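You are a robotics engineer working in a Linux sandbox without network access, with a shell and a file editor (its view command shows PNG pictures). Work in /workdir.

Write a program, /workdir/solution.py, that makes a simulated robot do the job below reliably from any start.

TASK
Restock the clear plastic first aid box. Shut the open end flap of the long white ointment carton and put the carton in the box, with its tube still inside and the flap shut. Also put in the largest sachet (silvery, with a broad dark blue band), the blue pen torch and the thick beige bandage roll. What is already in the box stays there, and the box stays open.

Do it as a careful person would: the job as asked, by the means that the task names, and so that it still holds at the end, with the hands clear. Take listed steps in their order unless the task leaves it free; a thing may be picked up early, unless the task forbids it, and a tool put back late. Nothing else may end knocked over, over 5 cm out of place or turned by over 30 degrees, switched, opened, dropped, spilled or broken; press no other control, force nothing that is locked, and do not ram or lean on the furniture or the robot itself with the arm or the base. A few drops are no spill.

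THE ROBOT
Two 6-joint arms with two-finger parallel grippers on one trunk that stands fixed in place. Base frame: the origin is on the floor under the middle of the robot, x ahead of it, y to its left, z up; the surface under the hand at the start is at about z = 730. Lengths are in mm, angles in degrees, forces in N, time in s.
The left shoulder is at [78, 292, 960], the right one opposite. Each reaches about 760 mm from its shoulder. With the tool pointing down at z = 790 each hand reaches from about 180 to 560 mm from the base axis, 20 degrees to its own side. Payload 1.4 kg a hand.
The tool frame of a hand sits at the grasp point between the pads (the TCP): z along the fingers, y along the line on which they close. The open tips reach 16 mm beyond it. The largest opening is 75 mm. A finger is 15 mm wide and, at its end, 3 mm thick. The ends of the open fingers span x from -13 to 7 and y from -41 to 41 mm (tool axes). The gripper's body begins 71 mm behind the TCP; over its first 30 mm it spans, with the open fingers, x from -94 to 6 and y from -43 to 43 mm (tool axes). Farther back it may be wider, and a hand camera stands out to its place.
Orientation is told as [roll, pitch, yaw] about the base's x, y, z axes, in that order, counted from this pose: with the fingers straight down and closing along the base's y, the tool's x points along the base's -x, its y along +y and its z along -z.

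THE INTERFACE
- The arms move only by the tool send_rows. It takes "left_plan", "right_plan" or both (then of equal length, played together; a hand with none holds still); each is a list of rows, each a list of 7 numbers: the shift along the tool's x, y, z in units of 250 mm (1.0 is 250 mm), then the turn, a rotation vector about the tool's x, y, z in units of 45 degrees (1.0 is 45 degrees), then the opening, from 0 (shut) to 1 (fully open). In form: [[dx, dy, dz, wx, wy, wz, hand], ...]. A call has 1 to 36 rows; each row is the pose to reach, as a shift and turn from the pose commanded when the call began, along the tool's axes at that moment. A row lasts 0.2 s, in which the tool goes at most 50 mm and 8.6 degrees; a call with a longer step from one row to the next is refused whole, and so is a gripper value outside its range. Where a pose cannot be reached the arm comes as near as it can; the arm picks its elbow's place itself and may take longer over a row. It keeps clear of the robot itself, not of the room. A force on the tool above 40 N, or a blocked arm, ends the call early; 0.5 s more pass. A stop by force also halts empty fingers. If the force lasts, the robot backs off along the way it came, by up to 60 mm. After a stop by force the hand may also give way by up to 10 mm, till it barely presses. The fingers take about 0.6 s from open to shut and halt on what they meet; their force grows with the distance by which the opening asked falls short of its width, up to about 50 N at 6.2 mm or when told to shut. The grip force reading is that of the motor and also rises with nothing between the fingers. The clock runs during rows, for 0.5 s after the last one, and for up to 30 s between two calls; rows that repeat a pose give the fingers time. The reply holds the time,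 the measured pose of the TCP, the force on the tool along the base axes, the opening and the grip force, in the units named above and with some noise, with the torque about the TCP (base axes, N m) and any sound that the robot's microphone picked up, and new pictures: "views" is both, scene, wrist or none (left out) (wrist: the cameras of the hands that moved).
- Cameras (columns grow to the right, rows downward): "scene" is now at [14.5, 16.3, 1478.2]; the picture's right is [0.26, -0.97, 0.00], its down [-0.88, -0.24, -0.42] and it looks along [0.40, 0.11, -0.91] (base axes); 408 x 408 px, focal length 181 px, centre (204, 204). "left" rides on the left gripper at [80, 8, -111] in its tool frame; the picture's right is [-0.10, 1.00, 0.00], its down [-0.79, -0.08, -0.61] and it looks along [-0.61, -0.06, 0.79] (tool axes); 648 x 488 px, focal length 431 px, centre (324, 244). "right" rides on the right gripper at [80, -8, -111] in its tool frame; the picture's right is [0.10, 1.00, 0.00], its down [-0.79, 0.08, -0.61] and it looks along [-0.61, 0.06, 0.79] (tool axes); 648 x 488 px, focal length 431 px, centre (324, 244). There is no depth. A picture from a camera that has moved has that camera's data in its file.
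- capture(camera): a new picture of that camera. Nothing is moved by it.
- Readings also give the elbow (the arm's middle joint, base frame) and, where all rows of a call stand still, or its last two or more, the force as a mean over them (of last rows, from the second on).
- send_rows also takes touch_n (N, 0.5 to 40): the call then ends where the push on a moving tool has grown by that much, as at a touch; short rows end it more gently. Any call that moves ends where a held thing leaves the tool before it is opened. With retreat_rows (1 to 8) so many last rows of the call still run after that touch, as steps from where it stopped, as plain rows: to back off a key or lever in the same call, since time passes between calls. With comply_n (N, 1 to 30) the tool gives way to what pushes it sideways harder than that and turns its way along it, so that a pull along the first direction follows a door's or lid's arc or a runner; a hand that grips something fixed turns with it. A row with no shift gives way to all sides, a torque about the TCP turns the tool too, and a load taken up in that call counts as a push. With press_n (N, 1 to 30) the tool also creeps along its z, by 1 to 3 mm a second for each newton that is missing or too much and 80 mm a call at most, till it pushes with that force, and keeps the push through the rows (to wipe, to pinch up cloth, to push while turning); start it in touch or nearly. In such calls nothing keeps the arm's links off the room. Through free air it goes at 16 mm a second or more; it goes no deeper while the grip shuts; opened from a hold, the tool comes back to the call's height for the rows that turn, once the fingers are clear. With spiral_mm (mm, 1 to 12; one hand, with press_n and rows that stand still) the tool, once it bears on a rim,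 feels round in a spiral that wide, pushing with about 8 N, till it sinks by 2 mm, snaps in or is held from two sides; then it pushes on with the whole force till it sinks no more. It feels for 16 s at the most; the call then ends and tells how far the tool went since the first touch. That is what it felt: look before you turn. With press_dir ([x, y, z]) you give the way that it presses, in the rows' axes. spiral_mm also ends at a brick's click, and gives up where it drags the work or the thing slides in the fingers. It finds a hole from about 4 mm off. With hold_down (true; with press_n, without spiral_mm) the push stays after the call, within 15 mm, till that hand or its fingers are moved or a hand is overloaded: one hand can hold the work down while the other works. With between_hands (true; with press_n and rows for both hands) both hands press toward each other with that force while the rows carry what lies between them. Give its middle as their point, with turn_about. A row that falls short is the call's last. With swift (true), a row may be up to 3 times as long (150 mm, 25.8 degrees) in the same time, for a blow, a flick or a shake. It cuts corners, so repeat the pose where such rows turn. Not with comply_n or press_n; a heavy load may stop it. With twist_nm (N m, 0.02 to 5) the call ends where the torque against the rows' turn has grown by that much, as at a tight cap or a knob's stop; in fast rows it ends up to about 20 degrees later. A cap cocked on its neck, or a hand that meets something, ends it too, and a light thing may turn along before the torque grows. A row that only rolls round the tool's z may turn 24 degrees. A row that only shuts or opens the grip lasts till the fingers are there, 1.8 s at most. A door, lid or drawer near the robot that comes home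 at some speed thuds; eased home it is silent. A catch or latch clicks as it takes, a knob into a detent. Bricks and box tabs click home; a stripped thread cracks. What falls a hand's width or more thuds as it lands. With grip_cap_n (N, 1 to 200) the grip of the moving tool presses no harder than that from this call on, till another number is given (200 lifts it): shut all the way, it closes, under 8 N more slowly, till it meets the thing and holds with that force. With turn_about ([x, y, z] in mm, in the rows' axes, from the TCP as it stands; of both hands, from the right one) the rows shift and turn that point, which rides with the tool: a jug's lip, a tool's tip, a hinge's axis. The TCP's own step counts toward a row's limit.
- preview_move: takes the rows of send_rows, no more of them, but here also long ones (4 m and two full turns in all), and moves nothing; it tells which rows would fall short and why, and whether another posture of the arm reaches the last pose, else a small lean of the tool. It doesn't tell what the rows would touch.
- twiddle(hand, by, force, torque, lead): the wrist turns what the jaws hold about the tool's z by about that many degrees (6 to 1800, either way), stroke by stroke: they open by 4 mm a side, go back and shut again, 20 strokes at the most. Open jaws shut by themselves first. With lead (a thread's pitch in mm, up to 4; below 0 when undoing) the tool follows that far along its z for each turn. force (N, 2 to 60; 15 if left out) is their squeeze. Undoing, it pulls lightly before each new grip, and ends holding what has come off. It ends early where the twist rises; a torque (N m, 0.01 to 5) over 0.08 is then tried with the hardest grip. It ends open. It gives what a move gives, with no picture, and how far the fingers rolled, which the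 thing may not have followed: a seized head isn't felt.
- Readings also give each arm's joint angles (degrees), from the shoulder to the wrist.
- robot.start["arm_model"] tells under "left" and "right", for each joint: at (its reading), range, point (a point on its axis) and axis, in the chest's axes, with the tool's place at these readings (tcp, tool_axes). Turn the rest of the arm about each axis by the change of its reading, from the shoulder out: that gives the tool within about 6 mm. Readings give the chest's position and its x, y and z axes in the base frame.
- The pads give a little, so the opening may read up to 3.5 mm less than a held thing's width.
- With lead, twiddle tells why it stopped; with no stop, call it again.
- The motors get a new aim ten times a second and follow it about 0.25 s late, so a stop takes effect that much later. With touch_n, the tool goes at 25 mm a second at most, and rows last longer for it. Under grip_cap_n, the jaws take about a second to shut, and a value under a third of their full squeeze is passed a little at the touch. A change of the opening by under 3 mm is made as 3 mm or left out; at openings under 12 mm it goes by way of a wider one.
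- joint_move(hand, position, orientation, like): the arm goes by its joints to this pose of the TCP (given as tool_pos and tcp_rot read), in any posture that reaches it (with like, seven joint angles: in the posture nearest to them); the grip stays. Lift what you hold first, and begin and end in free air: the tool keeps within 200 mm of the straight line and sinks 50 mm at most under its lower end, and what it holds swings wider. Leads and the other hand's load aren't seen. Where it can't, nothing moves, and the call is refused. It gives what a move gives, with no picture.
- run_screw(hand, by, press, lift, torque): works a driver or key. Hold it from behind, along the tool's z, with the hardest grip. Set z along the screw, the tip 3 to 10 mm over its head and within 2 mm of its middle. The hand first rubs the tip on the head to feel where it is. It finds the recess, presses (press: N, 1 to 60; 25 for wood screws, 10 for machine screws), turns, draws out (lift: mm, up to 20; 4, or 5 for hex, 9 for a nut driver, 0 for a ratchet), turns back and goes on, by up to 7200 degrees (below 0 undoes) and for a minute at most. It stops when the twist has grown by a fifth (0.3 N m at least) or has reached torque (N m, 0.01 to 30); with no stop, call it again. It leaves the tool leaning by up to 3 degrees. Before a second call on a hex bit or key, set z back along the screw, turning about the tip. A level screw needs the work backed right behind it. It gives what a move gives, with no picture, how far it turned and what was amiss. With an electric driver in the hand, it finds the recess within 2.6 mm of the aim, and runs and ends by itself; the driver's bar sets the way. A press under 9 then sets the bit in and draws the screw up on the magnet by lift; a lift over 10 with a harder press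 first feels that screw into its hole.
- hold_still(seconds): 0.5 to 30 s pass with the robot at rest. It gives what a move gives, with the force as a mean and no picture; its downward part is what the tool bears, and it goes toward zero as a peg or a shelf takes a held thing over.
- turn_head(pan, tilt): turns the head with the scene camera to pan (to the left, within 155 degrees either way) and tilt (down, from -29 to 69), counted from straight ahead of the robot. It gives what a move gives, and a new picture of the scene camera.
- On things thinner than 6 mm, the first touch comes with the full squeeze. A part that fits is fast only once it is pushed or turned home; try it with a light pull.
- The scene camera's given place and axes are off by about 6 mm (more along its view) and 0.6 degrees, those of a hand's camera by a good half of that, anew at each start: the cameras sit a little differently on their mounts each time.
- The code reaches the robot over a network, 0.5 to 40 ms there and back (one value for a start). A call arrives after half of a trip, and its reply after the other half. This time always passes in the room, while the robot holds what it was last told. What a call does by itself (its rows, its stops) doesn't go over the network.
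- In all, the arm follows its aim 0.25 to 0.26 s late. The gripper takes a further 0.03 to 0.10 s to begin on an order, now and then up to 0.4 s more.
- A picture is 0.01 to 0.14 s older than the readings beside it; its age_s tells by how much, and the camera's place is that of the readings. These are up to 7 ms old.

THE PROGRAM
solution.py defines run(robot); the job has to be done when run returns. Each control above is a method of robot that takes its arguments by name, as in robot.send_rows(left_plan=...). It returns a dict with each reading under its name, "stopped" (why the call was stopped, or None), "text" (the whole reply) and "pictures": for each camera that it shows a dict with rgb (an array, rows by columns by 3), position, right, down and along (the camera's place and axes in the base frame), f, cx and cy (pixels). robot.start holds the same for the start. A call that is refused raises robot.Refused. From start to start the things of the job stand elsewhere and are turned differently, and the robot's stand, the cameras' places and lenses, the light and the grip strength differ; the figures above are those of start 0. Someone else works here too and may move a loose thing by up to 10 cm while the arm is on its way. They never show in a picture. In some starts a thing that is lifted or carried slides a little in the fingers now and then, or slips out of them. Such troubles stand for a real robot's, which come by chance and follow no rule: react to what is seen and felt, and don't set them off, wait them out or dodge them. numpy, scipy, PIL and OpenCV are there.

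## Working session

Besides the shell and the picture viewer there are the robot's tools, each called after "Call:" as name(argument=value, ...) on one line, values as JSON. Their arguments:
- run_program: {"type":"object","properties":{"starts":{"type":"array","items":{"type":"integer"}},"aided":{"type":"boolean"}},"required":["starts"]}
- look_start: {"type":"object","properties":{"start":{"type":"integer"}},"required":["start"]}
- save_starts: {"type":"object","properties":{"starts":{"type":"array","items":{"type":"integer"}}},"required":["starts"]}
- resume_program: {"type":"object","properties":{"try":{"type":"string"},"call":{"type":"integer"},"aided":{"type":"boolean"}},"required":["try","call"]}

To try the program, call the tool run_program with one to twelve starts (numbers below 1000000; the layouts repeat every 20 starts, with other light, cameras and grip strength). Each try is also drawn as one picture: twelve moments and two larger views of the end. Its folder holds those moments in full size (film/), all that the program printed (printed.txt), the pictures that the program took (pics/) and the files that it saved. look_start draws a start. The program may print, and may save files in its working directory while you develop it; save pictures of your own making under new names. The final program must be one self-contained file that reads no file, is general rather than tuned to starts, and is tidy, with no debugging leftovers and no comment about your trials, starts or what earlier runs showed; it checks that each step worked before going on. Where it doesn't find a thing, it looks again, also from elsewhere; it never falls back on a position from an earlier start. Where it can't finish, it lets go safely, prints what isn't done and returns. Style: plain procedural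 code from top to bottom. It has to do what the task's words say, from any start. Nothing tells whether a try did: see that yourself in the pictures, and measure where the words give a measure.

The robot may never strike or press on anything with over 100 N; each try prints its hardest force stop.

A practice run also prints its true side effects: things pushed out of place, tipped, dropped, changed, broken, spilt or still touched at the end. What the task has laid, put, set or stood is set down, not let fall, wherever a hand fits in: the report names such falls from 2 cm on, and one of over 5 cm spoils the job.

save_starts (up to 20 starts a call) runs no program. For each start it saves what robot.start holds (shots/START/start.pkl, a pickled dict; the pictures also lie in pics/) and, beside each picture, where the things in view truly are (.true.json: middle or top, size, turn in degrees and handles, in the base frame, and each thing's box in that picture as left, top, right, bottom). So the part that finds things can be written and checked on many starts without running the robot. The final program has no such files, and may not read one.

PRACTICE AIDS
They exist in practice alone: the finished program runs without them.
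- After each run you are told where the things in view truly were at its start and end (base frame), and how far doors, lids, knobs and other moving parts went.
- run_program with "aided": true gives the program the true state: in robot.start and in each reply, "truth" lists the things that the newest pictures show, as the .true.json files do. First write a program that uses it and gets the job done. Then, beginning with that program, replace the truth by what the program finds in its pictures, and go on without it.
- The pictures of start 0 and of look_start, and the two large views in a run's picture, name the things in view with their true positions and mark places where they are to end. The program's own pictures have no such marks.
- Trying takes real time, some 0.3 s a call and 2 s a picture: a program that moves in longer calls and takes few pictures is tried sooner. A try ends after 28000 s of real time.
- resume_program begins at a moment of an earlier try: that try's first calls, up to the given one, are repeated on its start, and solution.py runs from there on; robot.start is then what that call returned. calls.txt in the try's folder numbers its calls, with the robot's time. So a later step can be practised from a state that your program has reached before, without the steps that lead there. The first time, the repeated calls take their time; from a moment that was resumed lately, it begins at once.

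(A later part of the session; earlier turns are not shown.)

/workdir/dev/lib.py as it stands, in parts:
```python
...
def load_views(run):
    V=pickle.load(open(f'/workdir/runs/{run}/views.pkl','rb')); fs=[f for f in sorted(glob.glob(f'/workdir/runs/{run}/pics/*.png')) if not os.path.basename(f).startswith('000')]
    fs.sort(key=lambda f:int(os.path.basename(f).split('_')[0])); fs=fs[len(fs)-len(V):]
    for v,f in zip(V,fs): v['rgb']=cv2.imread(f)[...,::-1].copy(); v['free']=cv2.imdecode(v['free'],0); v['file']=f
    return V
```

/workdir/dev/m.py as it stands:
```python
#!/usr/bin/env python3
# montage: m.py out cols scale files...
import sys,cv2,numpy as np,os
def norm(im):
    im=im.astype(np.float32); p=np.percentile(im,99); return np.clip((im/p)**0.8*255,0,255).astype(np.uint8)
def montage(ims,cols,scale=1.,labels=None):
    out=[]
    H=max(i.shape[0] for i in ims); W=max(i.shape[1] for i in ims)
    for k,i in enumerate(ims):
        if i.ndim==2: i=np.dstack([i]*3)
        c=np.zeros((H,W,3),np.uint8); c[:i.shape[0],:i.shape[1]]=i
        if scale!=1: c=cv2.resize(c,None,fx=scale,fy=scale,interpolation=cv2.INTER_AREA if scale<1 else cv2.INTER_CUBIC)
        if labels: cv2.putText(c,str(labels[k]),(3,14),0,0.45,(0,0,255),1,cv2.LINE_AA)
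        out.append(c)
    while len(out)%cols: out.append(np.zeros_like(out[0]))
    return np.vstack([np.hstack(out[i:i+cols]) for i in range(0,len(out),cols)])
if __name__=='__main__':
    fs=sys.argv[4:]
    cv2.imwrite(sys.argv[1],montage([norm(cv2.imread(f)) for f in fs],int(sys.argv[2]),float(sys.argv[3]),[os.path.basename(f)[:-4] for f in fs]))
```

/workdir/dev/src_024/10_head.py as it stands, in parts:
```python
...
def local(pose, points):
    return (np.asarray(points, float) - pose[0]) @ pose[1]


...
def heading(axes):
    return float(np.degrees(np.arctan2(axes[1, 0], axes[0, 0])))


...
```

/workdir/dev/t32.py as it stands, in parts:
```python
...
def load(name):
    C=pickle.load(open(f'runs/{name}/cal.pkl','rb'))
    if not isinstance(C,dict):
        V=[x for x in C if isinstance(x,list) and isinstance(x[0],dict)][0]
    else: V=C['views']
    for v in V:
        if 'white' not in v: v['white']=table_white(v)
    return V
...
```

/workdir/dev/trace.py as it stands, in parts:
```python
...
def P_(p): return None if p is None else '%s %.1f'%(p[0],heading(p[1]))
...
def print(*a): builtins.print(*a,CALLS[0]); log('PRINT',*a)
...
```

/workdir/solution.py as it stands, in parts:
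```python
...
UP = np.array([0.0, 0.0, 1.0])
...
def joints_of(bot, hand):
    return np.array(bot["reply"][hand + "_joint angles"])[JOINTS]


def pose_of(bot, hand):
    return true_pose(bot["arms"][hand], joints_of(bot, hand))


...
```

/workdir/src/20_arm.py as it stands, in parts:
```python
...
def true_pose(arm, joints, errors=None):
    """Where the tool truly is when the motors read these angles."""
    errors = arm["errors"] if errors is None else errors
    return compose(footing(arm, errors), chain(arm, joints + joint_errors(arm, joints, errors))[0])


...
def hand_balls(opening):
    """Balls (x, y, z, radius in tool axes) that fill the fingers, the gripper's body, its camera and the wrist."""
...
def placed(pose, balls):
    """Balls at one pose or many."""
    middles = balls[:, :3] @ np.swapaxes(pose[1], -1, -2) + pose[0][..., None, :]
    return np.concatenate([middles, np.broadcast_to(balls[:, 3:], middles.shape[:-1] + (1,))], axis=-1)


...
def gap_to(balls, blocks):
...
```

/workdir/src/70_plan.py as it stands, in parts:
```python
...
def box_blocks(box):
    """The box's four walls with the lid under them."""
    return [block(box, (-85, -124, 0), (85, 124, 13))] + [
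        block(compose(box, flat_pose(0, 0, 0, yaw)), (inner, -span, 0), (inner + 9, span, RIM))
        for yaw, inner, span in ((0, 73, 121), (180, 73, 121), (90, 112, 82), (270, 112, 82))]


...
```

```bash
cd /workdir; awk '$1>=122 && $1<=163' runs/026_start518/log.txt | cut -c1-170
```

```text
122    play 2 l tcp [502.4 224.6 779.9] F [-2.8  0.5  6.7] w 29.4 g 12.2 err [ 0.4 -0.4 13.8] 
122    lower 6.6 l tcp [502.4 224.6 779.9] F [-2.8  0.5  6.7] w 29.4 g 12.2
123    hold 39 l tcp [505.8 224.4 772.7] F [-1.4  0.3  3.2] w 39.3 g 0.2
124    rise l tcp [500.5 225.3 845.2] F [-4.5 -0.1 -2.1] w 39.3 g 0.1 
124    rise l tcp [500.5 225.3 845.2] F [-4.5 -0.1 -2.1] w 39.3 g 0.1 
124    rise r tcp [ 214.4 -407.7  987.9] F [ 2.2 -1.   1.1] w 13.9 g 0.0 
126  changed 5407 0
126    rise l tcp [513.7 223.4 919.2] F [-10.7   0.   -1.5] w 74.9 g 0.0 
126    rise r tcp [ 214.4 -407.7  987.9] F [ 1.7 -1.   0.1] w 13.9 g 0.1 
126 == STATE sachet clock 209.1
128   refine sachet 1 fit 0.81 [384.7 317.5 730. ] -93.0 d [-2.   1.3]
128   refine sachet 1 fit 0.72 [335.6 325.5 730. ] 87.0 d [ 0.7 -0.7]
128   refine sachet 1 fit 0.81 [384.4 317.5 730. ] -93.0 d [ 0.7 -1.3]
128  spot sachet True [384.4 317.5 730. ] -93.0
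128  located sachet True shut True
128  plan_take sachet left [  2.6  11.8 -24.9] 1.5
129    above l tcp [386.  315.  860.3] F [ 4.  -0.8  0.4] w 41.9 g 0.1
130    play 5 l tcp [383.6 313.6 792.3] F [-0.3  0.5  2.3] w 41.9 g 0.0 err [ 0.6 -1.2  2.4] 
131   refine sachet 1 fit 0.73 [383.8 319.5 730. ] -92.5 d [-2.  -0.7]
131   refine sachet 1 fit 0.73 [383.8 319.5 730. ] -92.5 d [-0.  -0.7]
131   TRACK sachet fit 0.73 d [-2.  -0.7] 0.5
132    play 1 l tcp [381.1 315.  780.8] F [ 0.3 -0.5  2.8] w 41.9 g 0.0 err [-1.1  0.2 -1.1] 
133    play 2 l tcp [381.3 315.  774.7] F [-0.7 -0.4  1.7] w 41.9 g 0.0 err [-0.6  0.1 -1. ] 
133    lower 1.6 l tcp [381.3 315.  774.7] F [-0.7 -0.4  1.7] w 41.9 g 0.0
134   refine sachet 1 fit 0.77 [383.2 320.2 730. ] -92.5 d [-2.7 -0.7]
134   refine sachet 1 fit 0.77 [383.2 320.2 730. ] -92.5 d [-0.7 -0.7]
134   TRACK sachet fit 0.77 d [-2.7 -0.7] 0.5
135    play 2 l tcp [382.8 315.2 769.3] F [0.  0.1 2.3] w 41.9 g 0.0 err [1.3 0.3 0.1] 
136    play 2 l tcp [383.7 314.8 764.7] F [ 0.1 -0.6  1.5] w 41.9 g 0.1 err [ 2.  -0.1  1.1] 
137    play 2 l tcp [382.7 314.4 758.6] F [0.1 0.  1.4] w 41.9 g 0.1 err [ 0.8 -0.4  0.6] 
138    play 2 l tcp [381.9 315.2 751.9] F [-0.5 -0.3  2.6] w 41.9 g 0.0 err [-0.1  0.3 -0.6] 
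139    play 2 l tcp [382.5 315.3 748.4] F [-1.9  0.1  5.2] w 41.9 g 0.1 err [0.3 0.5 1.5] 
139    lower 1.5 l tcp [382.5 315.3 748.4] F [-1.9  0.1  5.2] w 41.9 g 0.1
140   refine sachet 1 fit 0.73 [383.2 320.9 730. ] -92.5 d [-3.3 -0.7]
140   refine sachet 1 fit 0.73 [383.2 320.9 730. ] -92.5 d [-1.3 -0.7]
140   TRACK sachet fit 0.73 d [-3.3 -0.7] 0.5
141    hold 1.0 l tcp [383.1 315.8 748.5] F [-1.8 -0.5  3.8] w 0.0 g 46.0
142    hold 1.0 l tcp [383.1 315.8 748.5] F [-1.3  0.2  3.3] w 0.0 g 45.0
143    rise l tcp [384.4 315.5 856.2] F [ 0.2  0.4 -3.4] w 0.0 g 45.6 
143  set_down [24.  19.6 31.2] -90.0 tilt 10
144    above l tcp [538.  239.4 869.9] F [-8.4  2.6 -1.5] w 0.0 g 45.5
147    play 2 l tcp [538.3 238.6 834.1] F [1.9 0.2 2. ] w 0.0 g 45.4 err [ 0.8 -0.2  0.2] 
148    play 2 l tcp [537.7 238.7 828.5] F [0.2 0.7 1.2] w 0.0 g 45.8 err [ 0.  -0.2  0.2] 
149    play 2 l tcp [538.9 238.5 823.2] F [-1.5  0.6  1.5] w 0.0 g 45.7 err [ 0.9 -0.6  0.4] 
150    play 2 l tcp [538.9 238.5 817.8] F [-0.3  0.1  2.4] w 0.0 g 46.2 err [ 0.8 -0.7  0.5] 
151    play 2 l tcp [539.1 238.5 812.4] F [-4.7  1.6  2. ] w 0.0 g 45.5 err [ 0.6 -0.6  0.8] 
152    play 2 l tcp [539.5 238.4 806.7] F [-0.8  0.   2.7] w 0.0 g 46.2 err [ 0.5 -0.5  0.8] 
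153    play 2 l tcp [539.9 238.3 800.2] F [ 0.3 -0.6  1.1] w 0.0 g 45.5 err [ 0.6 -0.5  0.2] 
154    play 2 l tcp [541.2 238.  795. ] F [-0.5  1.3  1.2] w 0.0 g 45.0 err [ 1.5 -0.6  0.8] 
155    play 2 l tcp [541.6 237.9 788.9] F [ 0.2 -0.6  1.4] w 0.0 g 45.3 err [ 1.5 -0.5  0.5] 
156    play 2 l tcp [541.8 237.1 782.8] F [0.4 0.1 1.7] w 0.0 g 45.9 err [ 1.2 -1.2  0.2] 
157    play 2 l tcp [542.1 237.  777.8] F [-1.1  0.6  2.3] w 0.0 g 45.2 err [ 1.4 -1.2  0.6] 
157    lower -1.8 l tcp [542.1 237.  777.8] F [-1.1  0.6  2.3] w 0.0 g 45.2
158    hold 32 l tcp [544.6 236.7 776.7] F [0.8 1.2 0.9] w 32.0 g 0.1
159    rise l tcp [538.9 240.4 851.9] F [ 0.2  0.4 -2.5] w 32.0 g 0.0 
159    rise l tcp [538.9 240.4 851.9] F [ 0.2  0.4 -2.5] w 32.0 g 0.0 
159    rise r tcp [ 214.4 -407.7  987.9] F [1.1 0.2 1.5] w 13.9 g 0.0 
161  changed 646 3
161    rise l tcp [513.3 222.3 924.1] F [-12.3   0.3  -2.9] w 74.6 g 0.1 
161    rise r tcp [ 214.4 -407.7  987.9] F [ 1.6 -0.3  1.6] w 13.9 g 0.0 
161 == STATE torch clock 261.2
```

```bash
cd /workdir && awk '$1>=178 && $1<=213' runs/026_start501/log.txt | grep -v "refine" | cut -c1-200 | head -70; grep -h "changed" runs/026_start*/log.txt | awk '{printf "%s/%s ", $3,$4}'
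```

```text
178    rise l tcp [270.2 -15.3 842.4] F [-1.3  0.6 -2.5] w 18.9 g 8.8 
178  set_down [-41.7   9.2  28.1] -90.0 tilt 14
179    above l tcp [397.3 317.6 863.7] F [ 7.7 -0.7 -0.9] w 18.9 g 8.6
181    play 2 l tcp [398.7 319.3 838.8] F [ 0.2 -0.2  2.3] w 18.9 g 7.8 err [ 0.9 -0.3  0.6] 
182    play 2 l tcp [398.  318.5 832.5] F [0.1 0.  1.3] w 18.9 g 8.1 err [ 0.3 -0.9  0.1] 
183    play 2 l tcp [398.  318.6 826.7] F [-0.9  0.3 -0.1] w 18.9 g 8.3 err [ 0.3 -0.8 -0.1] 
184    play 2 l tcp [397.7 318.  821.3] F [-0.2 -0.5  2.5] w 18.9 g 8.5 err [ 0.1 -1.2  0.3] 
185    play 2 l tcp [397.3 318.7 816.2] F [-1.1 -0.8  0.4] w 18.9 g 8.9 err [-0.2 -0.5  0.8] 
186    play 2 l tcp [397.  318.1 810.2] F [-0.1 -0.3  0.8] w 18.9 g 8.9 err [-0.5 -0.9  0.6] 
187    play 2 l tcp [396.  318.8 804.4] F [ 0.2 -0.4  1.1] w 18.9 g 8.4 err [-0.2 -0.2  0.4] 
188    play 2 l tcp [394.3 318.5 798.4] F [ 0.7 -0.5  1.5] w 18.9 g 8.5 err [-0.6 -0.6  0.1] 
189    play 2 l tcp [393.4 318.6 793.5] F [0.7 1.3 1.8] w 18.9 g 8.6 err [-0.1 -0.4  0.9] 
190    play 2 l tcp [392.1 318.8 787.7] F [0.6 0.3 1.5] w 18.9 g 8.6 err [-0.2 -0.3  0.7] 
191    play 2 l tcp [390.6 318.9 782.7] F [ 0.8 -0.9  1.6] w 18.9 g 9.2 err [-0.3 -0.1  1.4] 
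192    play 2 l tcp [391.4 318.3 782.5] F [ 1.6 -1.2  3.3] w 18.9 g 7.9 err [ 1.8 -0.8  6.9] 
193    play 2 l tcp [391.5 318.3 781.8] F [ 1.7 -0.4  5.8] w 18.9 g 8.4 err [ 1.9 -0.8 11. ] 
193    lower 6.2 l tcp [391.5 318.3 781.8] F [ 1.7 -0.4  5.8] w 18.9 g 8.4
194    hold 27 l tcp [391.5 318.5 781.9] F [-1.2  1.3  5.9] w 24.1 g 0.0
195    TEXT stops so far: 1 | stopped in row 6 (left hand): the arm was blocked; the commanded pose is now the measured one stopped in row 6 (left hand): the arm was blocked; the commanded pose is now
195    play 6 l tcp [390.4 319.5 783.1] F [-0.4 -1.2 -0.8] w 26.0 g 0.1 err [ -8.7   1.1 -73.9] stopped in row 6 (left hand): the arm was blocked; the commanded pose is now the measured one
195 PRINT Looking again, since a hand was stopped: stopped in row 6 (left hand): the arm was blocked; the commanded pose is now the measured one
196    TEXT stops so far: 2 | stopped in row 6 (left hand): the arm was blocked (hand on something outside); the commanded pose is now the measured one stopped in row 6 (left hand): the arm was blocke
196    play 6 l tcp [390.5 320.4 783.2] F [ 0.2 -0.4 -0.5] w 26.2 g 0.1 err [ -7.8   0.9 -73.8] stopped in row 6 (left hand): the arm was blocked (hand on something outside); the commanded pose is now
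196 PRINT Looking again, since a hand was stopped: stopped in row 6 (left hand): the arm was blocked (hand on something outside); the commanded pose is now the measured one
197    TEXT stops so far: 3 | stopped in row 6 (left hand): the arm was blocked (hand on something outside); the commanded pose is now the measured one stopped in row 6 (left hand): the arm was blocke
197    play 6 l tcp [390.3 320.1 783.6] F [ 1.9 -0.5 -2.3] w 26.5 g 0.1 err [ -8.   -0.2 -73.4] stopped in row 6 (left hand): the arm was blocked (hand on something outside); the commanded pose is now
197 PRINT Looking again, since a hand was stopped: stopped in row 6 (left hand): the arm was blocked (hand on something outside); the commanded pose is now the measured one
198    TEXT stops so far: 4 | stopped in row 6 (left hand): the arm was blocked (hand on something outside); the commanded pose is now the measured one stopped in row 6 (left hand): the arm was blocke
198    play 6 l tcp [389.8 320.2 784.1] F [ 0.1 -0.2 -1.1] w 26.9 g 0.2 err [ -8.4   0.1 -72.9] stopped in row 6 (left hand): the arm was blocked (hand on something outside); the commanded pose is now
198 PRINT Looking again, since a hand was stopped: stopped in row 6 (left hand): the arm was blocked (hand on something outside); the commanded pose is now the measured one
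199    TEXT stops so far: 5 | stopped in row 6 (left hand): the arm was blocked (hand on something outside); the commanded pose is now the measured one stopped in row 6 (left hand): the arm was blocke
199    play 6 l tcp [389.9 320.2 785.1] F [ 1.   0.2 -0.6] w 26.9 g 0.1 err [ -7.9   0.  -71.9] stopped in row 6 (left hand): the arm was blocked (hand on something outside); the commanded pose is now
199 PRINT Looking again, since a hand was stopped: stopped in row 6 (left hand): the arm was blocked (hand on something outside); the commanded pose is now the measured one
200    TEXT stops so far: 6 | stopped in row 6 (left hand): the arm was blocked (hand on something outside); the commanded pose is now the measured one stopped in row 6 (left hand): the arm was blocke
200    play 6 l tcp [389.5 320.2 785. ] F [-0.2  0.  -1.2] w 26.9 g 0.4 err [ -8.5   0.1 -72. ] stopped in row 6 (left hand): the arm was blocked (hand on something outside); the commanded pose is now
200 PRINT Looking again, since a hand was stopped: stopped in row 6 (left hand): the arm was blocked (hand on something outside); the commanded pose is now the measured one
201    TEXT stops so far: 7 | stopped in row 6 (left hand): the arm was blocked (hand on something outside); the commanded pose is now the measured one stopped in row 6 (left hand): the arm was blocke
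201    play 6 l tcp [389.1 320.3 785.1] F [ 0.  -0.2 -0.8] w 26.9 g 0.1 err [ -8.5   0.1 -71.9] stopped in row 6 (left hand): the arm was blocked (hand on something outside); the commanded pose is now
201 PRINT Looking again, since a hand was stopped: stopped in row 6 (left hand): the arm was blocked (hand on something outside); the commanded pose is now the measured one
202    TEXT stops so far: 8 | stopped in row 6 (left hand): the arm was blocked (hand on something outside); the commanded pose is now the measured one stopped in row 6 (left hand): the arm was blocke
202    play 6 l tcp [389.  320.3 785.6] F [-0.6 -0.2 -1.3] w 26.9 g 0.0 err [ -8.3   0.1 -71.4] stopped in row 6 (left hand): the arm was blocked (hand on something outside); the commanded pose is now
202 PRINT Looking again, since a hand was stopped: stopped in row 6 (left hand): the arm was blocked (hand on something outside); the commanded pose is now the measured one
203    TEXT stops so far: 9 | stopped in row 6 (left hand): the arm was blocked (hand on something outside); the commanded pose is now the measured one stopped in row 6 (left hand): the arm was blocke
203    play 6 l tcp [388.2 320.4 785.8] F [ 1.1 -0.5 -1. ] w 26.9 g 0.2 err [ -9.    0.1 -71.2] stopped in row 6 (left hand): the arm was blocked (hand on something outside); the commanded pose is now
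203 PRINT Looking again, since a hand was stopped: stopped in row 6 (left hand): the arm was blocked (hand on something outside); the commanded pose is now the measured one
204    TEXT stops so far: 10 | stopped in row 6 (left hand): the arm was blocked (hand on something outside); the commanded pose is now the measured one stopped in row 6 (left hand): the arm was block
204    play 6 l tcp [387.8 320.4 785.9] F [ 2.  -0.7 -1.5] w 26.9 g 0.2 err [ -8.8   0.1 -71.1] stopped in row 6 (left hand): the arm was blocked (hand on something outside); the commanded pose is now
204 PRINT Looking again, since a hand was stopped: stopped in row 6 (left hand): the arm was blocked (hand on something outside); the commanded pose is now the measured one
205    TEXT stops so far: 11 | stopped in row 6 (left hand): the arm was blocked (hand on something outside); the commanded pose is now the measured one stopped in row 6 (left hand): the arm was block
205    play 6 l tcp [388.5 320.3 786.2] F [ 1.3 -0.4 -0.8] w 26.9 g 0.2 err [ -7.8  -0.  -70.8] stopped in row 6 (left hand): the arm was blocked (hand on something outside); the commanded pose is now
205 PRINT Looking again, since a hand was stopped: stopped in row 6 (left hand): the arm was blocked (hand on something outside); the commanded pose is now the measured one
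206    TEXT stops so far: 12 | stopped in row 6 (left hand): the arm was blocked (hand on something outside); the commanded pose is now the measured one stopped in row 6 (left hand): the arm was block
206    play 6 l tcp [388.1 320.4 786.3] F [ 0.7  0.  -0.2] w 26.9 g 0.0 err [ -8.8   0.1 -70.7] stopped in row 6 (left hand): the arm was blocked (hand on something outside); the commanded pose is now
206 PRINT Looking again, since a hand was stopped: stopped in row 6 (left hand): the arm was blocked (hand on something outside); the commanded pose is now the measured one
207    TEXT stops so far: 13 | stopped in row 6 (left hand): the arm was blocked (hand on something outside); the commanded pose is now the measured one stopped in row 6 (left hand): the arm was block
207    play 6 l tcp [388.  320.4 786.7] F [ 1.1 -0.5 -0.8] w 26.9 g 0.1 err [ -8.6   0.1 -70.3] stopped in row 6 (left hand): the arm was blocked (hand on something outside); the commanded pose is now
207 PRINT Looking again, since a hand was stopped: stopped in row 6 (left hand): the arm was blocked (hand on something outside); the commanded pose is now the measured one
208    TEXT stops so far: 14 | stopped in row 6 (left hand): the arm was blocked (hand on something outside); the commanded pose is now the measured one stopped in row 6 (left hand): the arm was block
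208    play 6 l tcp [387.2 320.5 787. ] F [-0.3 -1.1 -1.1] w 26.9 g 0.0 err [ -9.3   0.1 -70. ] stopped in row 6 (left hand): the arm was blocked (hand on something outside); the commanded pose is now
208 PRINT Looking again, since a hand was stopped: stopped in row 6 (left hand): the arm was blocked (hand on something outside); the commanded pose is now the measured one
209    TEXT stops so far: 14 None
209    rise l tcp [393.1 320.2 855.1] F [-3.3 -0.1 -2.1] w 26.9 g 0.1 
209    rise r tcp [ 214.8 -412.1  989.8] F [-0.2 -0.6  0.2] w 74.8 g 0.1 
210    TEXT stops so far: 14 None
211  changed 4501 0
211 == STATE bandage clock 357.5
212    TEXT stops so far: 14 None
213  spot bandage True [474.4 149.8 730. ] 16.5
213  located bandage True shut True
213  plan_take bandage left [ 27.7 -21.6  -5.4] 2.0
6284/7 1541/0 1765/0 2085/826 4237/0 4271/0 4501/0 2371/0 8007/90 3219/9 3478/0 2572/15 4808/275 2839/0 4/0 2690/0 1216/0 7310/2 2330/0 2457/0 4180/0 3905/0 3105/72 0/0 2768/0 1881/51 4011/0 3913/462 4595/0 2340/44 5689/34 1751/1 3507/0 3523/681 0/0 2967/20 3621/0 22/0 3784/8 2660/21 4016/44 3996/19 2493/0 2332/181 6755/195 3996/12 10/0 2234/23 3200/109 5407/0 646/3 4645/0 2904/549 
```

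```bash
cd /workdir && python3 - <<'E'
exec(open('dev/lib.py').read())
V=load_views('026_start518'); print([(v['call'],v['hand']) for v in V if v['call']>100])
sel=[v for v in V if v['call'] in (126,134,140,161)]
ims=[norm(v['rgb'])[...,::-1] if False else v['rgb'][...,::-1] for v in sel]
cv2.imwrite('dev/a.png',np.vstack([np.hstack(ims[:2]),np.hstack(ims[2:])]))
E
ls runs/026_start518/film runs/026_start501/film; grep -n "hold 1.0" -h runs/02[0146]_start*/log.txt | awk '{printf "%s/%s ", $(NF-2),$NF}'
```

```text
[(103, 'left'), (126, 'left'), (128, 'left'), (131, 'left'), (134, 'left'), (140, 'left'), (161, 'left'), (164, 'right'), (169, 'left'), (176, 'left'), (184, 'left'), (208, 'left'), (210, 'left'), (214, 'right'), (216, 'right'), (223, 'right'), (249, 'left')]
runs/026_start501/film:
00_0s.png
01_16s.png
02_44s.png
03_95s.png
04_117s.png
05_143s.png
06_175s.png
07_209s.png
08_248s.png
09_312s.png
10_366s.png
11_412s.png

runs/026_start518/film:
00_0s.png
01_17s.png
02_47s.png
03_71s.png
04_118s.png
05_143s.png
06_170s.png
07_201s.png
08_245s.png
09_290s.png
10_347s.png
11_396s.png
4.2/9.3 4.2/9.5 6.1/7.0 6.1/7.1 2.0/9.3 2.0/9.0 4.6/6.2 4.6/6.4 6.9/8.1 6.9/7.7 8.3/4.2 4.0/19.0 4.6/10.4 4.3/11.0 6.0/6.3 6.0/6.4 4.4/7.3 4.4/6.5 4.4/9.0 4.4/8.3 2.7/54.8 4.7/7.2 2.3/50.0 4.3/7.0 5.7/11.1 5.7/10.8 6.0/6.5 6.0/6.9 6.4/7.4 6.4/6.8 1.0/24.0 1.0/23.8 5.5/10.1 5.5/9.2 3.5/19.5 3.5/19.8 6.1/10.0 6.1/10.1 2.7/55.2 4.4/7.3 4.4/9.8 4.2/9.2 5.6/9.1 5.6/8.8 3.8/10.6 3.8/10.9 5.7/8.7 5.7/8.2 6.5/6.4 6.5/6.7 4.0/51.5 6.0/6.9 5.7/9.5 5.7/9.7 0.9/41.7 1.0/41.7 5.3/11.1 5.3/10.5 8.7/5.9 8.7/4.9 5.6/8.2 5.6/7.8 3.5/10.4 3.5/9.9 5.6/13.7 6.2/8.3 6.0/8.7 6.0/8.4 3.4/22.9 4.2/9.2 7.0/5.3 6.8/4.0 5.4/9.1 5.4/8.7 5.6/9.6 5.6/9.0 6.2/4.0 6.2/3.5 0.0/46.0 0.0/45.0 
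```

View /workdir/dev/a.png

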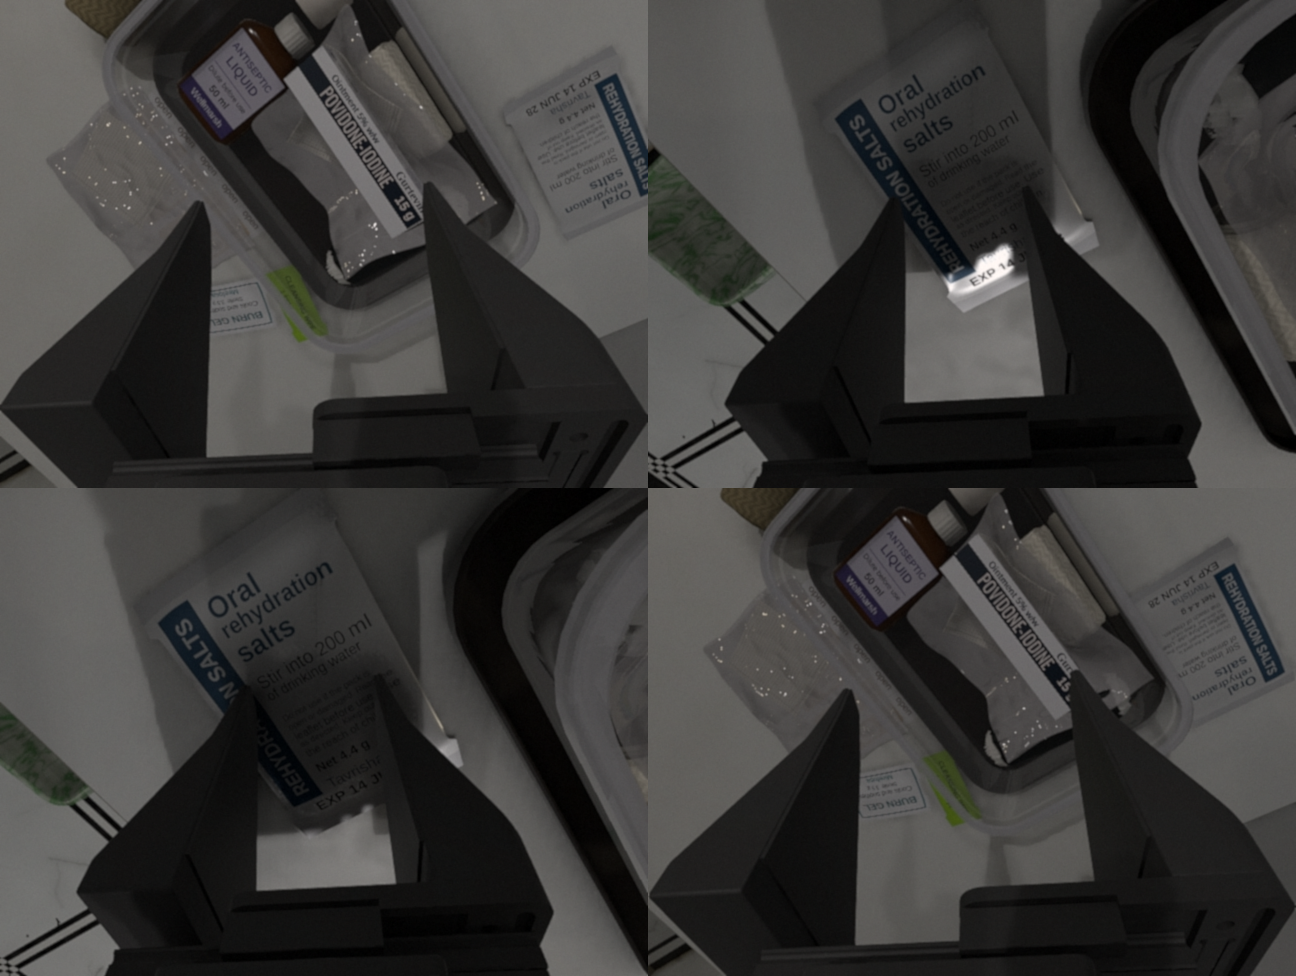

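```bash
cd /workdir && sed -n 190,212p runs/026_start501/calls.txt | cut -c1-200; python3 - <<'E'
exec(open('dev/lib.py').read())
FR=pickle.load(open('runs/026_start501/fr.pkl','rb')); bot,_=pickle.load(open(sorted(glob.glob('runs/026_start501/state_*'))[-1],'rb')); arm=bot['arms']['left']; box=bot['places']['box']
for c,h,told,lead,q,F in FR:
    if c in(192,193,195,196,202,208,209):
        P=true_pose(arm,q); B=placed(P,hand_balls(27)); print(c,q,told,'box frame',local(box,P[0]),'z',box[1].T@P[1][:,2],'x',box[1].T@P[1][:,0],'gap %.1f'%gap_to(B,box_blocks(box)))
print(P_ if 0 else '',box[0],heading(box[1]))
V=load_views('026_start501'); sel=[v for v in V if v['call'] in (211,)]+[v for v in V if 150<v['call']<165 and v['hand']=='left'][:1]
a=cv2.imread('runs/026_start501/film/09_312s.png'); print(a.shape)
a=cv2.resize(a,(int(a.shape[1]*976/a.shape[0]),976),interpolation=cv2.INTER_CUBIC)
cv2.imwrite('dev/a.png',np.hstack([a,np.vstack([v['rgb'][...,::-1] for v in sel])]))
E
```

```text
190 310.6 s send_rows
191 311.6 s send_rows
192 312.5 s send_rows
193 313.4 s send_rows
194 318.5 s send_rows
195 320.7 s send_rows
196 323.0 s send_rows
197 325.2 s send_rows
198 327.4 s send_rows
199 329.6 s send_rows
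200 331.8 s send_rows
201 334.1 s send_rows
202 336.3 s send_rows
203 338.5 s send_rows
204 340.7 s send_rows
205 342.9 s send_rows
206 345.1 s send_rows
207 347.4 s send_rows
208 349.6 s send_rows
209 351.3 s send_rows
210 357.5 s send_rows
211 357.5 s capture
212 359.5 s send_rows
192 [  7.   38.8 102.2  52.   94.9 -81.5] [  7.1  40.3 102.6  51.   95.1 -81. ] box frame [-36.    6.1  52.5] z [-0.2  0.1 -1. ] x [0.  1.  0.1] gap 13.4
193 [  7.   38.9 102.2  51.9  94.9 -81.5] [  7.1  41.  102.8  50.2  95.1 -81. ] box frame [-36.    6.1  51.8] z [-0.2  0.1 -1. ] x [0.  1.  0.1] gap 13.4
195 [  6.8  38.8 102.1  52.4  94.9 -81.5] [  6.6  38.3 101.7  52.6  94.9 -81.7] box frame [-37.    7.4  53.1] z [-0.2  0.1 -1. ] x [0.  1.  0.1] gap 12.8
196 [  6.7  38.8 102.1  52.4  95.  -81.5] [  6.5  38.3 101.7  52.6  95.1 -81.8] box frame [-37.    8.2  53.2] z [-0.2  0.1 -1. ] x [0.  1.  0.1] gap 12.9
202 [  6.7  38.8 101.6  53.6  94.9 -81.5] [  6.5  38.3 101.2  53.8  95.2 -81.8] box frame [-38.4   8.1  55.6] z [-0.2  0.1 -1. ] x [0.  1.  0.1] gap 12.5
208 [  6.7  38.8 101.4  54.4  94.9 -81.5] [  6.5  38.3 101.   54.6  95.2 -81.8] box frame [-40.2   8.3  57. ] z [-0.2  0.1 -1. ] x [0.  1.  0.1] gap 11.6
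209 [  6.6  33.   93.6  68.7  94.9 -81.6] [  6.4  32.3  93.   68.6  95.2 -81.9] box frame [-34.4   8.  125.1] z [-0.3  0.1 -1. ] x [0.  1.  0.1] gap 40.7
 [427.5 312.5 730. ] 0.5
(400, 640, 3)
```

View /workdir/dev/a.png

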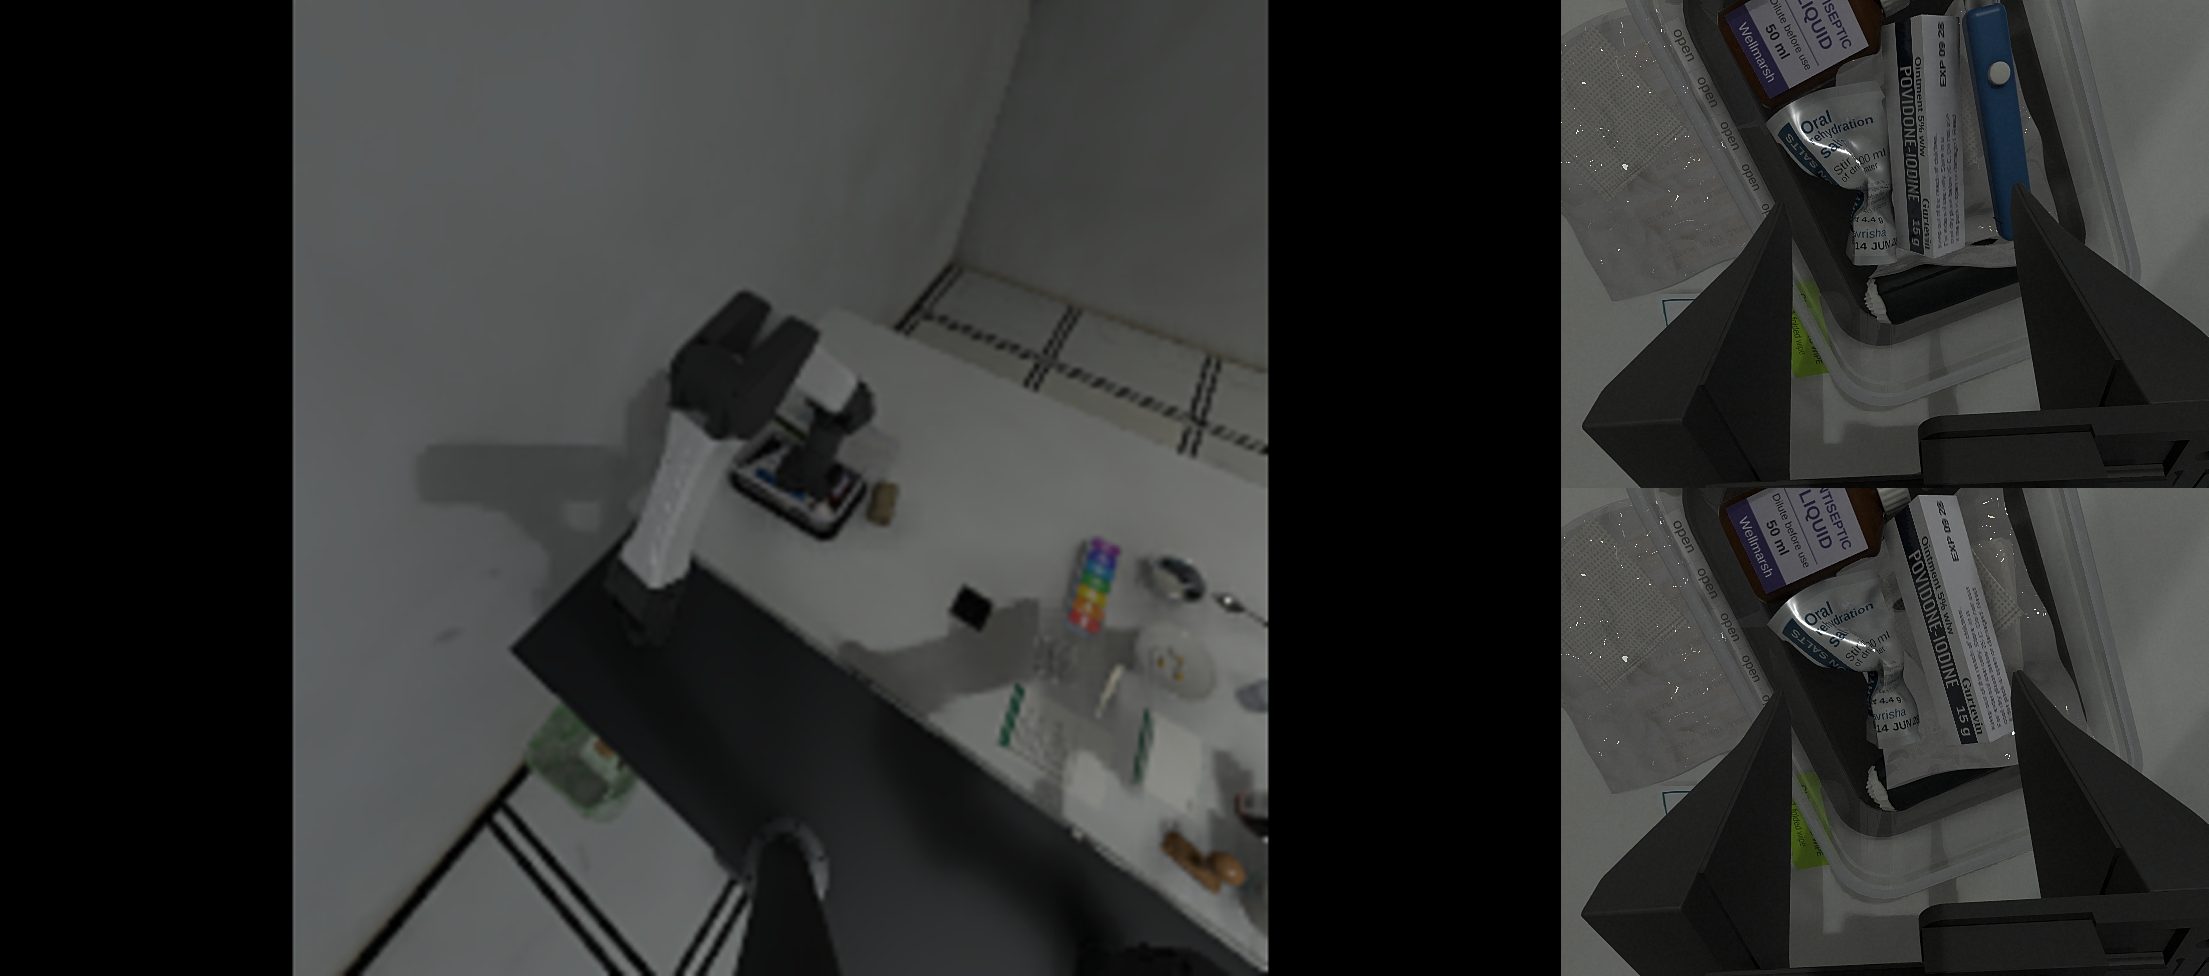

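```bash
cd /workdir && cp solution.py dev/solution_026.py && cat > dev/probe.py <<'E'

def run(robot):
    import pickle
    np.set_printoptions(suppress=True,precision=1,linewidth=200)
    bot,_=pickle.load(open('/workdir/runs/026_start501/state_211_bandage.pkl','rb')); bot['robot']=robot; bot['reply']=robot.start
    def show(tag):
        r=bot['reply']; print(tag,r['clock'],pose_of(bot,'left')[0],joints_of(bot,'left'),np.array(r['left_wrist_force']),np.array(r['left_torque'])*100,r['left_width'],r['left_finger_force'],r['stopped'],[l for l in r['text'].split('\n') if 'sound' in l or 'micro' in l])
    show('start'); robot.capture(camera='left')
    up=pose_of(bot,'left')[1].T@UP
    for k in range(7):
        bot['reply']=robot.send_rows(left_plan=[list(up*5/250)+[0,0,0,27/75],list(up*10/250)+[0,0,0,27/75]]); show(k)
        if k in (2,4,6): robot.capture(camera='left')
    robot.capture(camera='scene')
E
cat src/*.py dev/probe.py > solution.py
```

```text
(no output)
```

Call:
resume_program(try="026_start501", call=194)

```text
start 501: the program ran to its end; ended at 325 s after 12 calls; force stops 0; side effects: pen torch is still touched; picture: runs/027_start501/film.png
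truly, at the start (base frame, mm): carton flap middle [267.0, 183.0, 758.0], turned to 100.0 degrees (shut 0.0, open 150.0); ointment carton middle [268.0, 254.0, 742.0], turned -91.0 degrees; first aid box middle [436.0, 311.0, 770.0], turned 1.0 degrees; rehydration salts sachet middle [300.0, 414.0, 732.0]; pen torch middle [271.0, -16.0, 738.0], turned -18.0 degrees; crepe bandage middle [480.0, 148.0, 750.0]; torch key middle [294.0, -24.0, 748.0], slid to -0.0 (shut 0.0, open 2.0); gauze bandage middle [394.0, 317.0, 751.0]; clear plastic bag middle [430.0, 329.0, 761.0]; surgical tape roll middle [389.0, 230.0, 757.0], turned 90.0 degrees; gauze swab middle [427.0, 302.0, 757.0], its own corners [[410.0, 257.0, 769.0], [472.0, 285.0, 751.0], [445.0, 347.0, 750.0], [383.0, 321.0, 771.0]], 100% lying open; blister pack middle [400.0, -70.0, 732.0], turned 0.0 degrees; bottle cap middle [416.0, 245.0, 750.0], turned 91.0 degrees; cotton wool roll middle [437.0, 388.0, 753.0]; first aid lid middle [436.0, 310.0, 736.0], turned -179.0 degrees; antiseptic bottle middle [455.0, 245.0, 750.0], turned 91.0 degrees
truly, at the end (base frame, mm): carton flap middle [444.0, 374.0, 759.0], turned to -0.0 degrees (shut 0.0, open 150.0); ointment carton middle [426.0, 317.0, 758.0], turned 72.0 degrees; first aid box middle [435.0, 311.0, 770.0], turned 1.0 degrees; rehydration salts sachet middle [469.0, 321.0, 752.0]; pen torch middle [394.0, 319.0, 774.0], turned -97.0 degrees; crepe bandage middle [480.0, 148.0, 750.0]; torch key middle [394.0, 296.0, 785.0], slid to -0.0 (shut 0.0, open 2.0); gauze bandage middle [390.0, 320.0, 750.0]; clear plastic bag middle [420.0, 330.0, 752.0]; gauze swab middle [414.0, 305.0, 747.0], its own corners [[392.0, 262.0, 751.0], [451.0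, 283.0, 743.0], [434.0, 350.0, 738.0], [379.0, 325.0, 768.0]], 85% lying open; first aid lid middle [435.0, 311.0, 736.0], turned -179.0 degrees; surgical tape roll middle [389.0, 230.0, 756.0], turned 89.0 degrees; cotton wool roll middle [437.0, 396.0, 753.0]; antiseptic bottle middle [456.0, 244.0, 750.0], turned 92.0 degrees; hand gel pump bottle pump middle [262.0, -525.0, 928.0], slid to -0.0 (shut 0.0, open 13.0); plaster strip middle [568.0, 272.0, 731.0], its own corners [[525.0, 206.0, 731.0], [611.0, 206.0, 731.0], [611.0, 338.0, 731.0], [525.0, 338.0, 730.0]], 100% lying open
truly, parts that move: carton flap turns from 0 (shut) to 150 (open) degrees: 100 at the start, 0 to 100 on the way, -0 at the end; torch key slides from 0 (shut) to 2 (open) mm: -0 at the start, -0 to -0 on the way, -0 at the end; tweezer arm turns from 0 (shut) to 2 (open) degrees: -0 at the start, -0 to -0 on the way, -0 at the end; Monday lid turns from 0 (shut) to 125 (open) degrees: -0 at the start, -0 to -0 on the way, -0 at the end; Tuesday lid turns from 0 (shut) to 125 (open) degrees: -0 at the start, -0 to -0 on the way, -0 at the end; Wednesday lid turns from 0 (shut) to 125 (open) degrees: -0 at the start, -0 to -0 on the way, -0 at the end; Thursday lid turns from 0 (shut) to 125 (open) degrees: -0 at the start, -0 to -0 on the way, -0 at the end; Friday lid turns from 0 (shut) to 125 (open) degrees: -0 at the start, -0 to -0 on the way, -0 at the end
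start 318.5 [391.5 318.5 781.9] [  7.   38.9 102.2  51.9  95.  -81.4] [-1.9  0.   5.5] [ 0. 17. -8.] 24.1 0.0 None []
0 319.5 [391.  318.6 782.7] [  7.   38.8 102.2  52.1  95.  -81.4] [-0.3  0.8  2.6] [-5. -3. -7.] 24.7 0.1 None []
1 320.4 [390.6 318.6 782.8] [  7.   38.8 102.2  52.2  95.  -81.4] [-0.7  1.3 -0.6] [ -6. -20. -10.] 25.7 0.0 None []
2 321.3 [390.5 318.6 783.4] [  7.   38.7 102.2  52.3  95.  -81.4] [ 0.5  1.1 -7. ] [-12. -51.  -6.] 26.0 0.1 None []
3 322.2 [391.1 318.6 784.3] [  7.   38.6 102.1  52.4  95.  -81.4] [-0.6  0.6 -9.1] [ -8. -61.  -9.] 26.4 0.1 None []
4 323.1 [390.9 318.3 784.8] [  7.   38.5 102.1  52.5  94.9 -81.4] [  1.8   1.7 -12.4] [-13. -78.  -9.] 26.4 0.1 None []
5 324.1 [390.6 318.6 785. ] [  7.   38.5 102.1  52.6  95.  -81.4] [  3.3  -0.1 -17. ] [-18. -97.  -6.] 26.4 0.0 None []
6 325.0 [390.5 318.6 785.7] [  7.   38.4 102.1  52.7  95.  -81.4] [ -5.3   2.4 -19.3] [ -17. -123.  -12.] 26.5 0.0 None []
```

```bash
cd /workdir && ls runs/027_start501/pics | tail -12; python3 - <<'E'
import glob,cv2,numpy as np,os
fs=sorted(glob.glob('runs/027_start501/pics/*left.png'),key=lambda f:int(os.path.basename(f).split('_')[0]))[-4:]
ims=[cv2.imread(f) for f in fs]; ims=[np.clip(i*(220/np.percentile(i,98)),0,255).astype(np.uint8) for i in ims]
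cv2.imwrite('dev/a.png',np.hstack([ims[0],ims[-1]]))
E
```

```text
225_left.json
225_left.png
229_left.json
229_left.png
232_left.json
232_left.png
235_left.json
235_left.png
236_scene.json
236_scene.png
```

View /workdir/dev/a.png

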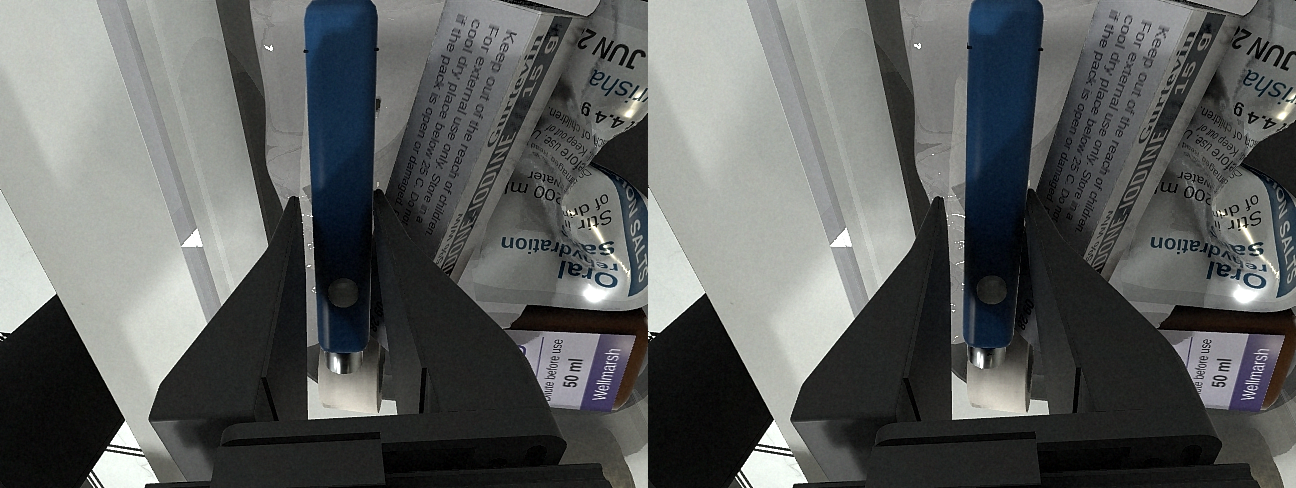

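```bash
cd /workdir && cat > dev/probe.py <<'E'

def run(robot):
    import pickle
    np.set_printoptions(suppress=True,precision=1,linewidth=200)
    bot,_=pickle.load(open('/workdir/runs/026_start501/state_211_bandage.pkl','rb')); bot['robot']=robot; bot['reply']=robot.start
    def show(tag):
        r=bot['reply']; print(tag,r['clock'],pose_of(bot,'left')[0],np.array(r['left_wrist_force']),r['left_width'],r['left_finger_force'],r['stopped'])
    up=pose_of(bot,'left')[1].T@UP
    def go(tag,d,w,roll=0,n=2):
        bot['reply']=robot.send_rows(left_plan=[list(np.array(d)*(k+1)/n/250)+[0,0,roll*(k+1)/n/45,w/75] for k in range(n)]); show(tag)
    go('up25',up*25,27)
    go('shut',up*0,21); go('open',up*0,34); go('shut',up*0,21); go('open',up*0,27)
    go('x+',[12,0,0],27); go('x-',[-24,0,0],27); go('x0',[12,0,0],27)
    go('roll',[0,0,0],27,8); go('roll',[0,0,0],27,-16,3); go('roll',[0,0,0],27,8)
    go('up25',up*25,27); go('wait',up*0,27,0,20)
E
cat src/*.py dev/probe.py > solution.py
```

```text
(no output)
```

Call:
resume_program(try="026_start501", call=194)

```text
start 501: the program ran to its end; ended at 343 s after 13 calls; force stops 0; side effects: none; picture: runs/028_start501/film.png
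truly, at the start (base frame, mm): carton flap middle [267.0, 183.0, 758.0], turned to 100.0 degrees (shut 0.0, open 150.0); ointment carton middle [268.0, 254.0, 742.0], turned -91.0 degrees; first aid box middle [436.0, 311.0, 770.0], turned 1.0 degrees; rehydration salts sachet middle [300.0, 414.0, 732.0]; pen torch middle [271.0, -16.0, 738.0], turned -18.0 degrees; crepe bandage middle [480.0, 148.0, 750.0]; torch key middle [294.0, -24.0, 748.0], slid to -0.0 (shut 0.0, open 2.0); gauze bandage middle [394.0, 317.0, 751.0]; clear plastic bag middle [430.0, 329.0, 761.0]; surgical tape roll middle [389.0, 230.0, 757.0], turned 90.0 degrees; gauze swab middle [427.0, 302.0, 757.0], its own corners [[410.0, 257.0, 769.0], [472.0, 285.0, 751.0], [445.0, 347.0, 750.0], [383.0, 321.0, 771.0]], 100% lying open; blister pack middle [400.0, -70.0, 732.0], turned 0.0 degrees; bottle cap middle [416.0, 245.0, 750.0], turned 91.0 degrees; cotton wool roll middle [437.0, 388.0, 753.0]; first aid lid middle [436.0, 310.0, 736.0], turned -179.0 degrees; antiseptic bottle middle [455.0, 245.0, 750.0], turned 91.0 degrees
truly, at the end (base frame, mm): carton flap middle [446.0, 374.0, 758.0], turned to -0.0 degrees (shut 0.0, open 150.0); ointment carton middle [427.0, 317.0, 758.0], turned 72.0 degrees; first aid box middle [435.0, 311.0, 770.0], turned 1.0 degrees; rehydration salts sachet middle [470.0, 321.0, 752.0]; pen torch middle [388.0, 319.0, 774.0], turned -95.0 degrees; crepe bandage middle [480.0, 148.0, 750.0]; torch key middle [385.0, 296.0, 784.0], slid to -0.0 (shut 0.0, open 2.0); gauze bandage middle [390.0, 320.0, 750.0]; clear plastic bag middle [420.0, 330.0, 752.0]; gauze swab middle [414.0, 305.0, 748.0], its own corners [[393.0, 262.0, 750.0], [451.0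, 284.0, 743.0], [434.0, 350.0, 739.0], [379.0, 325.0, 764.0]], 85% lying open; first aid lid middle [435.0, 311.0, 736.0], turned -179.0 degrees; surgical tape roll middle [389.0, 230.0, 756.0], turned 89.0 degrees; cotton wool roll middle [437.0, 397.0, 753.0]; antiseptic bottle middle [456.0, 244.0, 750.0], turned 92.0 degrees; hand gel pump bottle pump middle [262.0, -525.0, 928.0], slid to -0.0 (shut 0.0, open 13.0); wipe sachet middle [544.0, 407.0, 732.0]
truly, parts that move: carton flap turns from 0 (shut) to 150 (open) degrees: 100 at the start, -0 to 100 on the way, -0 at the end; torch key slides from 0 (shut) to 2 (open) mm: -0 at the start, -0 to -0 on the way, -0 at the end; hand gel pump bottle pump slides from 0 (shut) to 13 (open) mm: -0 at the start, -0 to -0 on the way, -0 at the end
up25 319.4 [390.5 318.4 783.3] [ 0.9  0.7 -4.7] 24.7 0.1 None
shut 320.3 [390.5 318.6 783.4] [-0.5  1.5 -3.8] 24.3 13.5 None
open 325.4 [390.5 318.6 783.4] [-0.1  0.1 -2.8] 30.6 0.1 None
shut 331.2 [390.5 318.4 783.3] [ 2.  -0.1 -1.7] 24.7 10.9 None
open 332.1 [390.1 318.4 783.4] [ 3.8  0.6 -3.9] 25.7 0.1 None
x+ 333.0 [390.2 321.  783.5] [ 4.9 -4.  -4.8] 26.4 0.1 None
x- 333.9 [390.  317.  783.3] [-0.9  5.5 -3.3] 26.7 0.0 None
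x0 334.8 [390.1 318.4 783.4] [ 3.3  0.  -3.2] 27.0 0.1 None
roll 335.7 [390.9 318.7 784. ] [12.3 -2.8 -4. ] 27.2 0.1 None
roll 336.8 [389.7 319.  783.3] [-14.3   4.6  -1.6] 27.4 0.0 None
roll 337.8 [390.1 318.7 783.5] [ 2.2  0.3 -3.2] 27.4 0.1 None
up25 338.7 [383.5 319.4 812.7] [-0.7  0.1 -1.9] 27.5 0.1 None
wait 343.2 [383.4 319.2 812.6] [-0.2  0.  -2.1] 27.5 0.0 None
```

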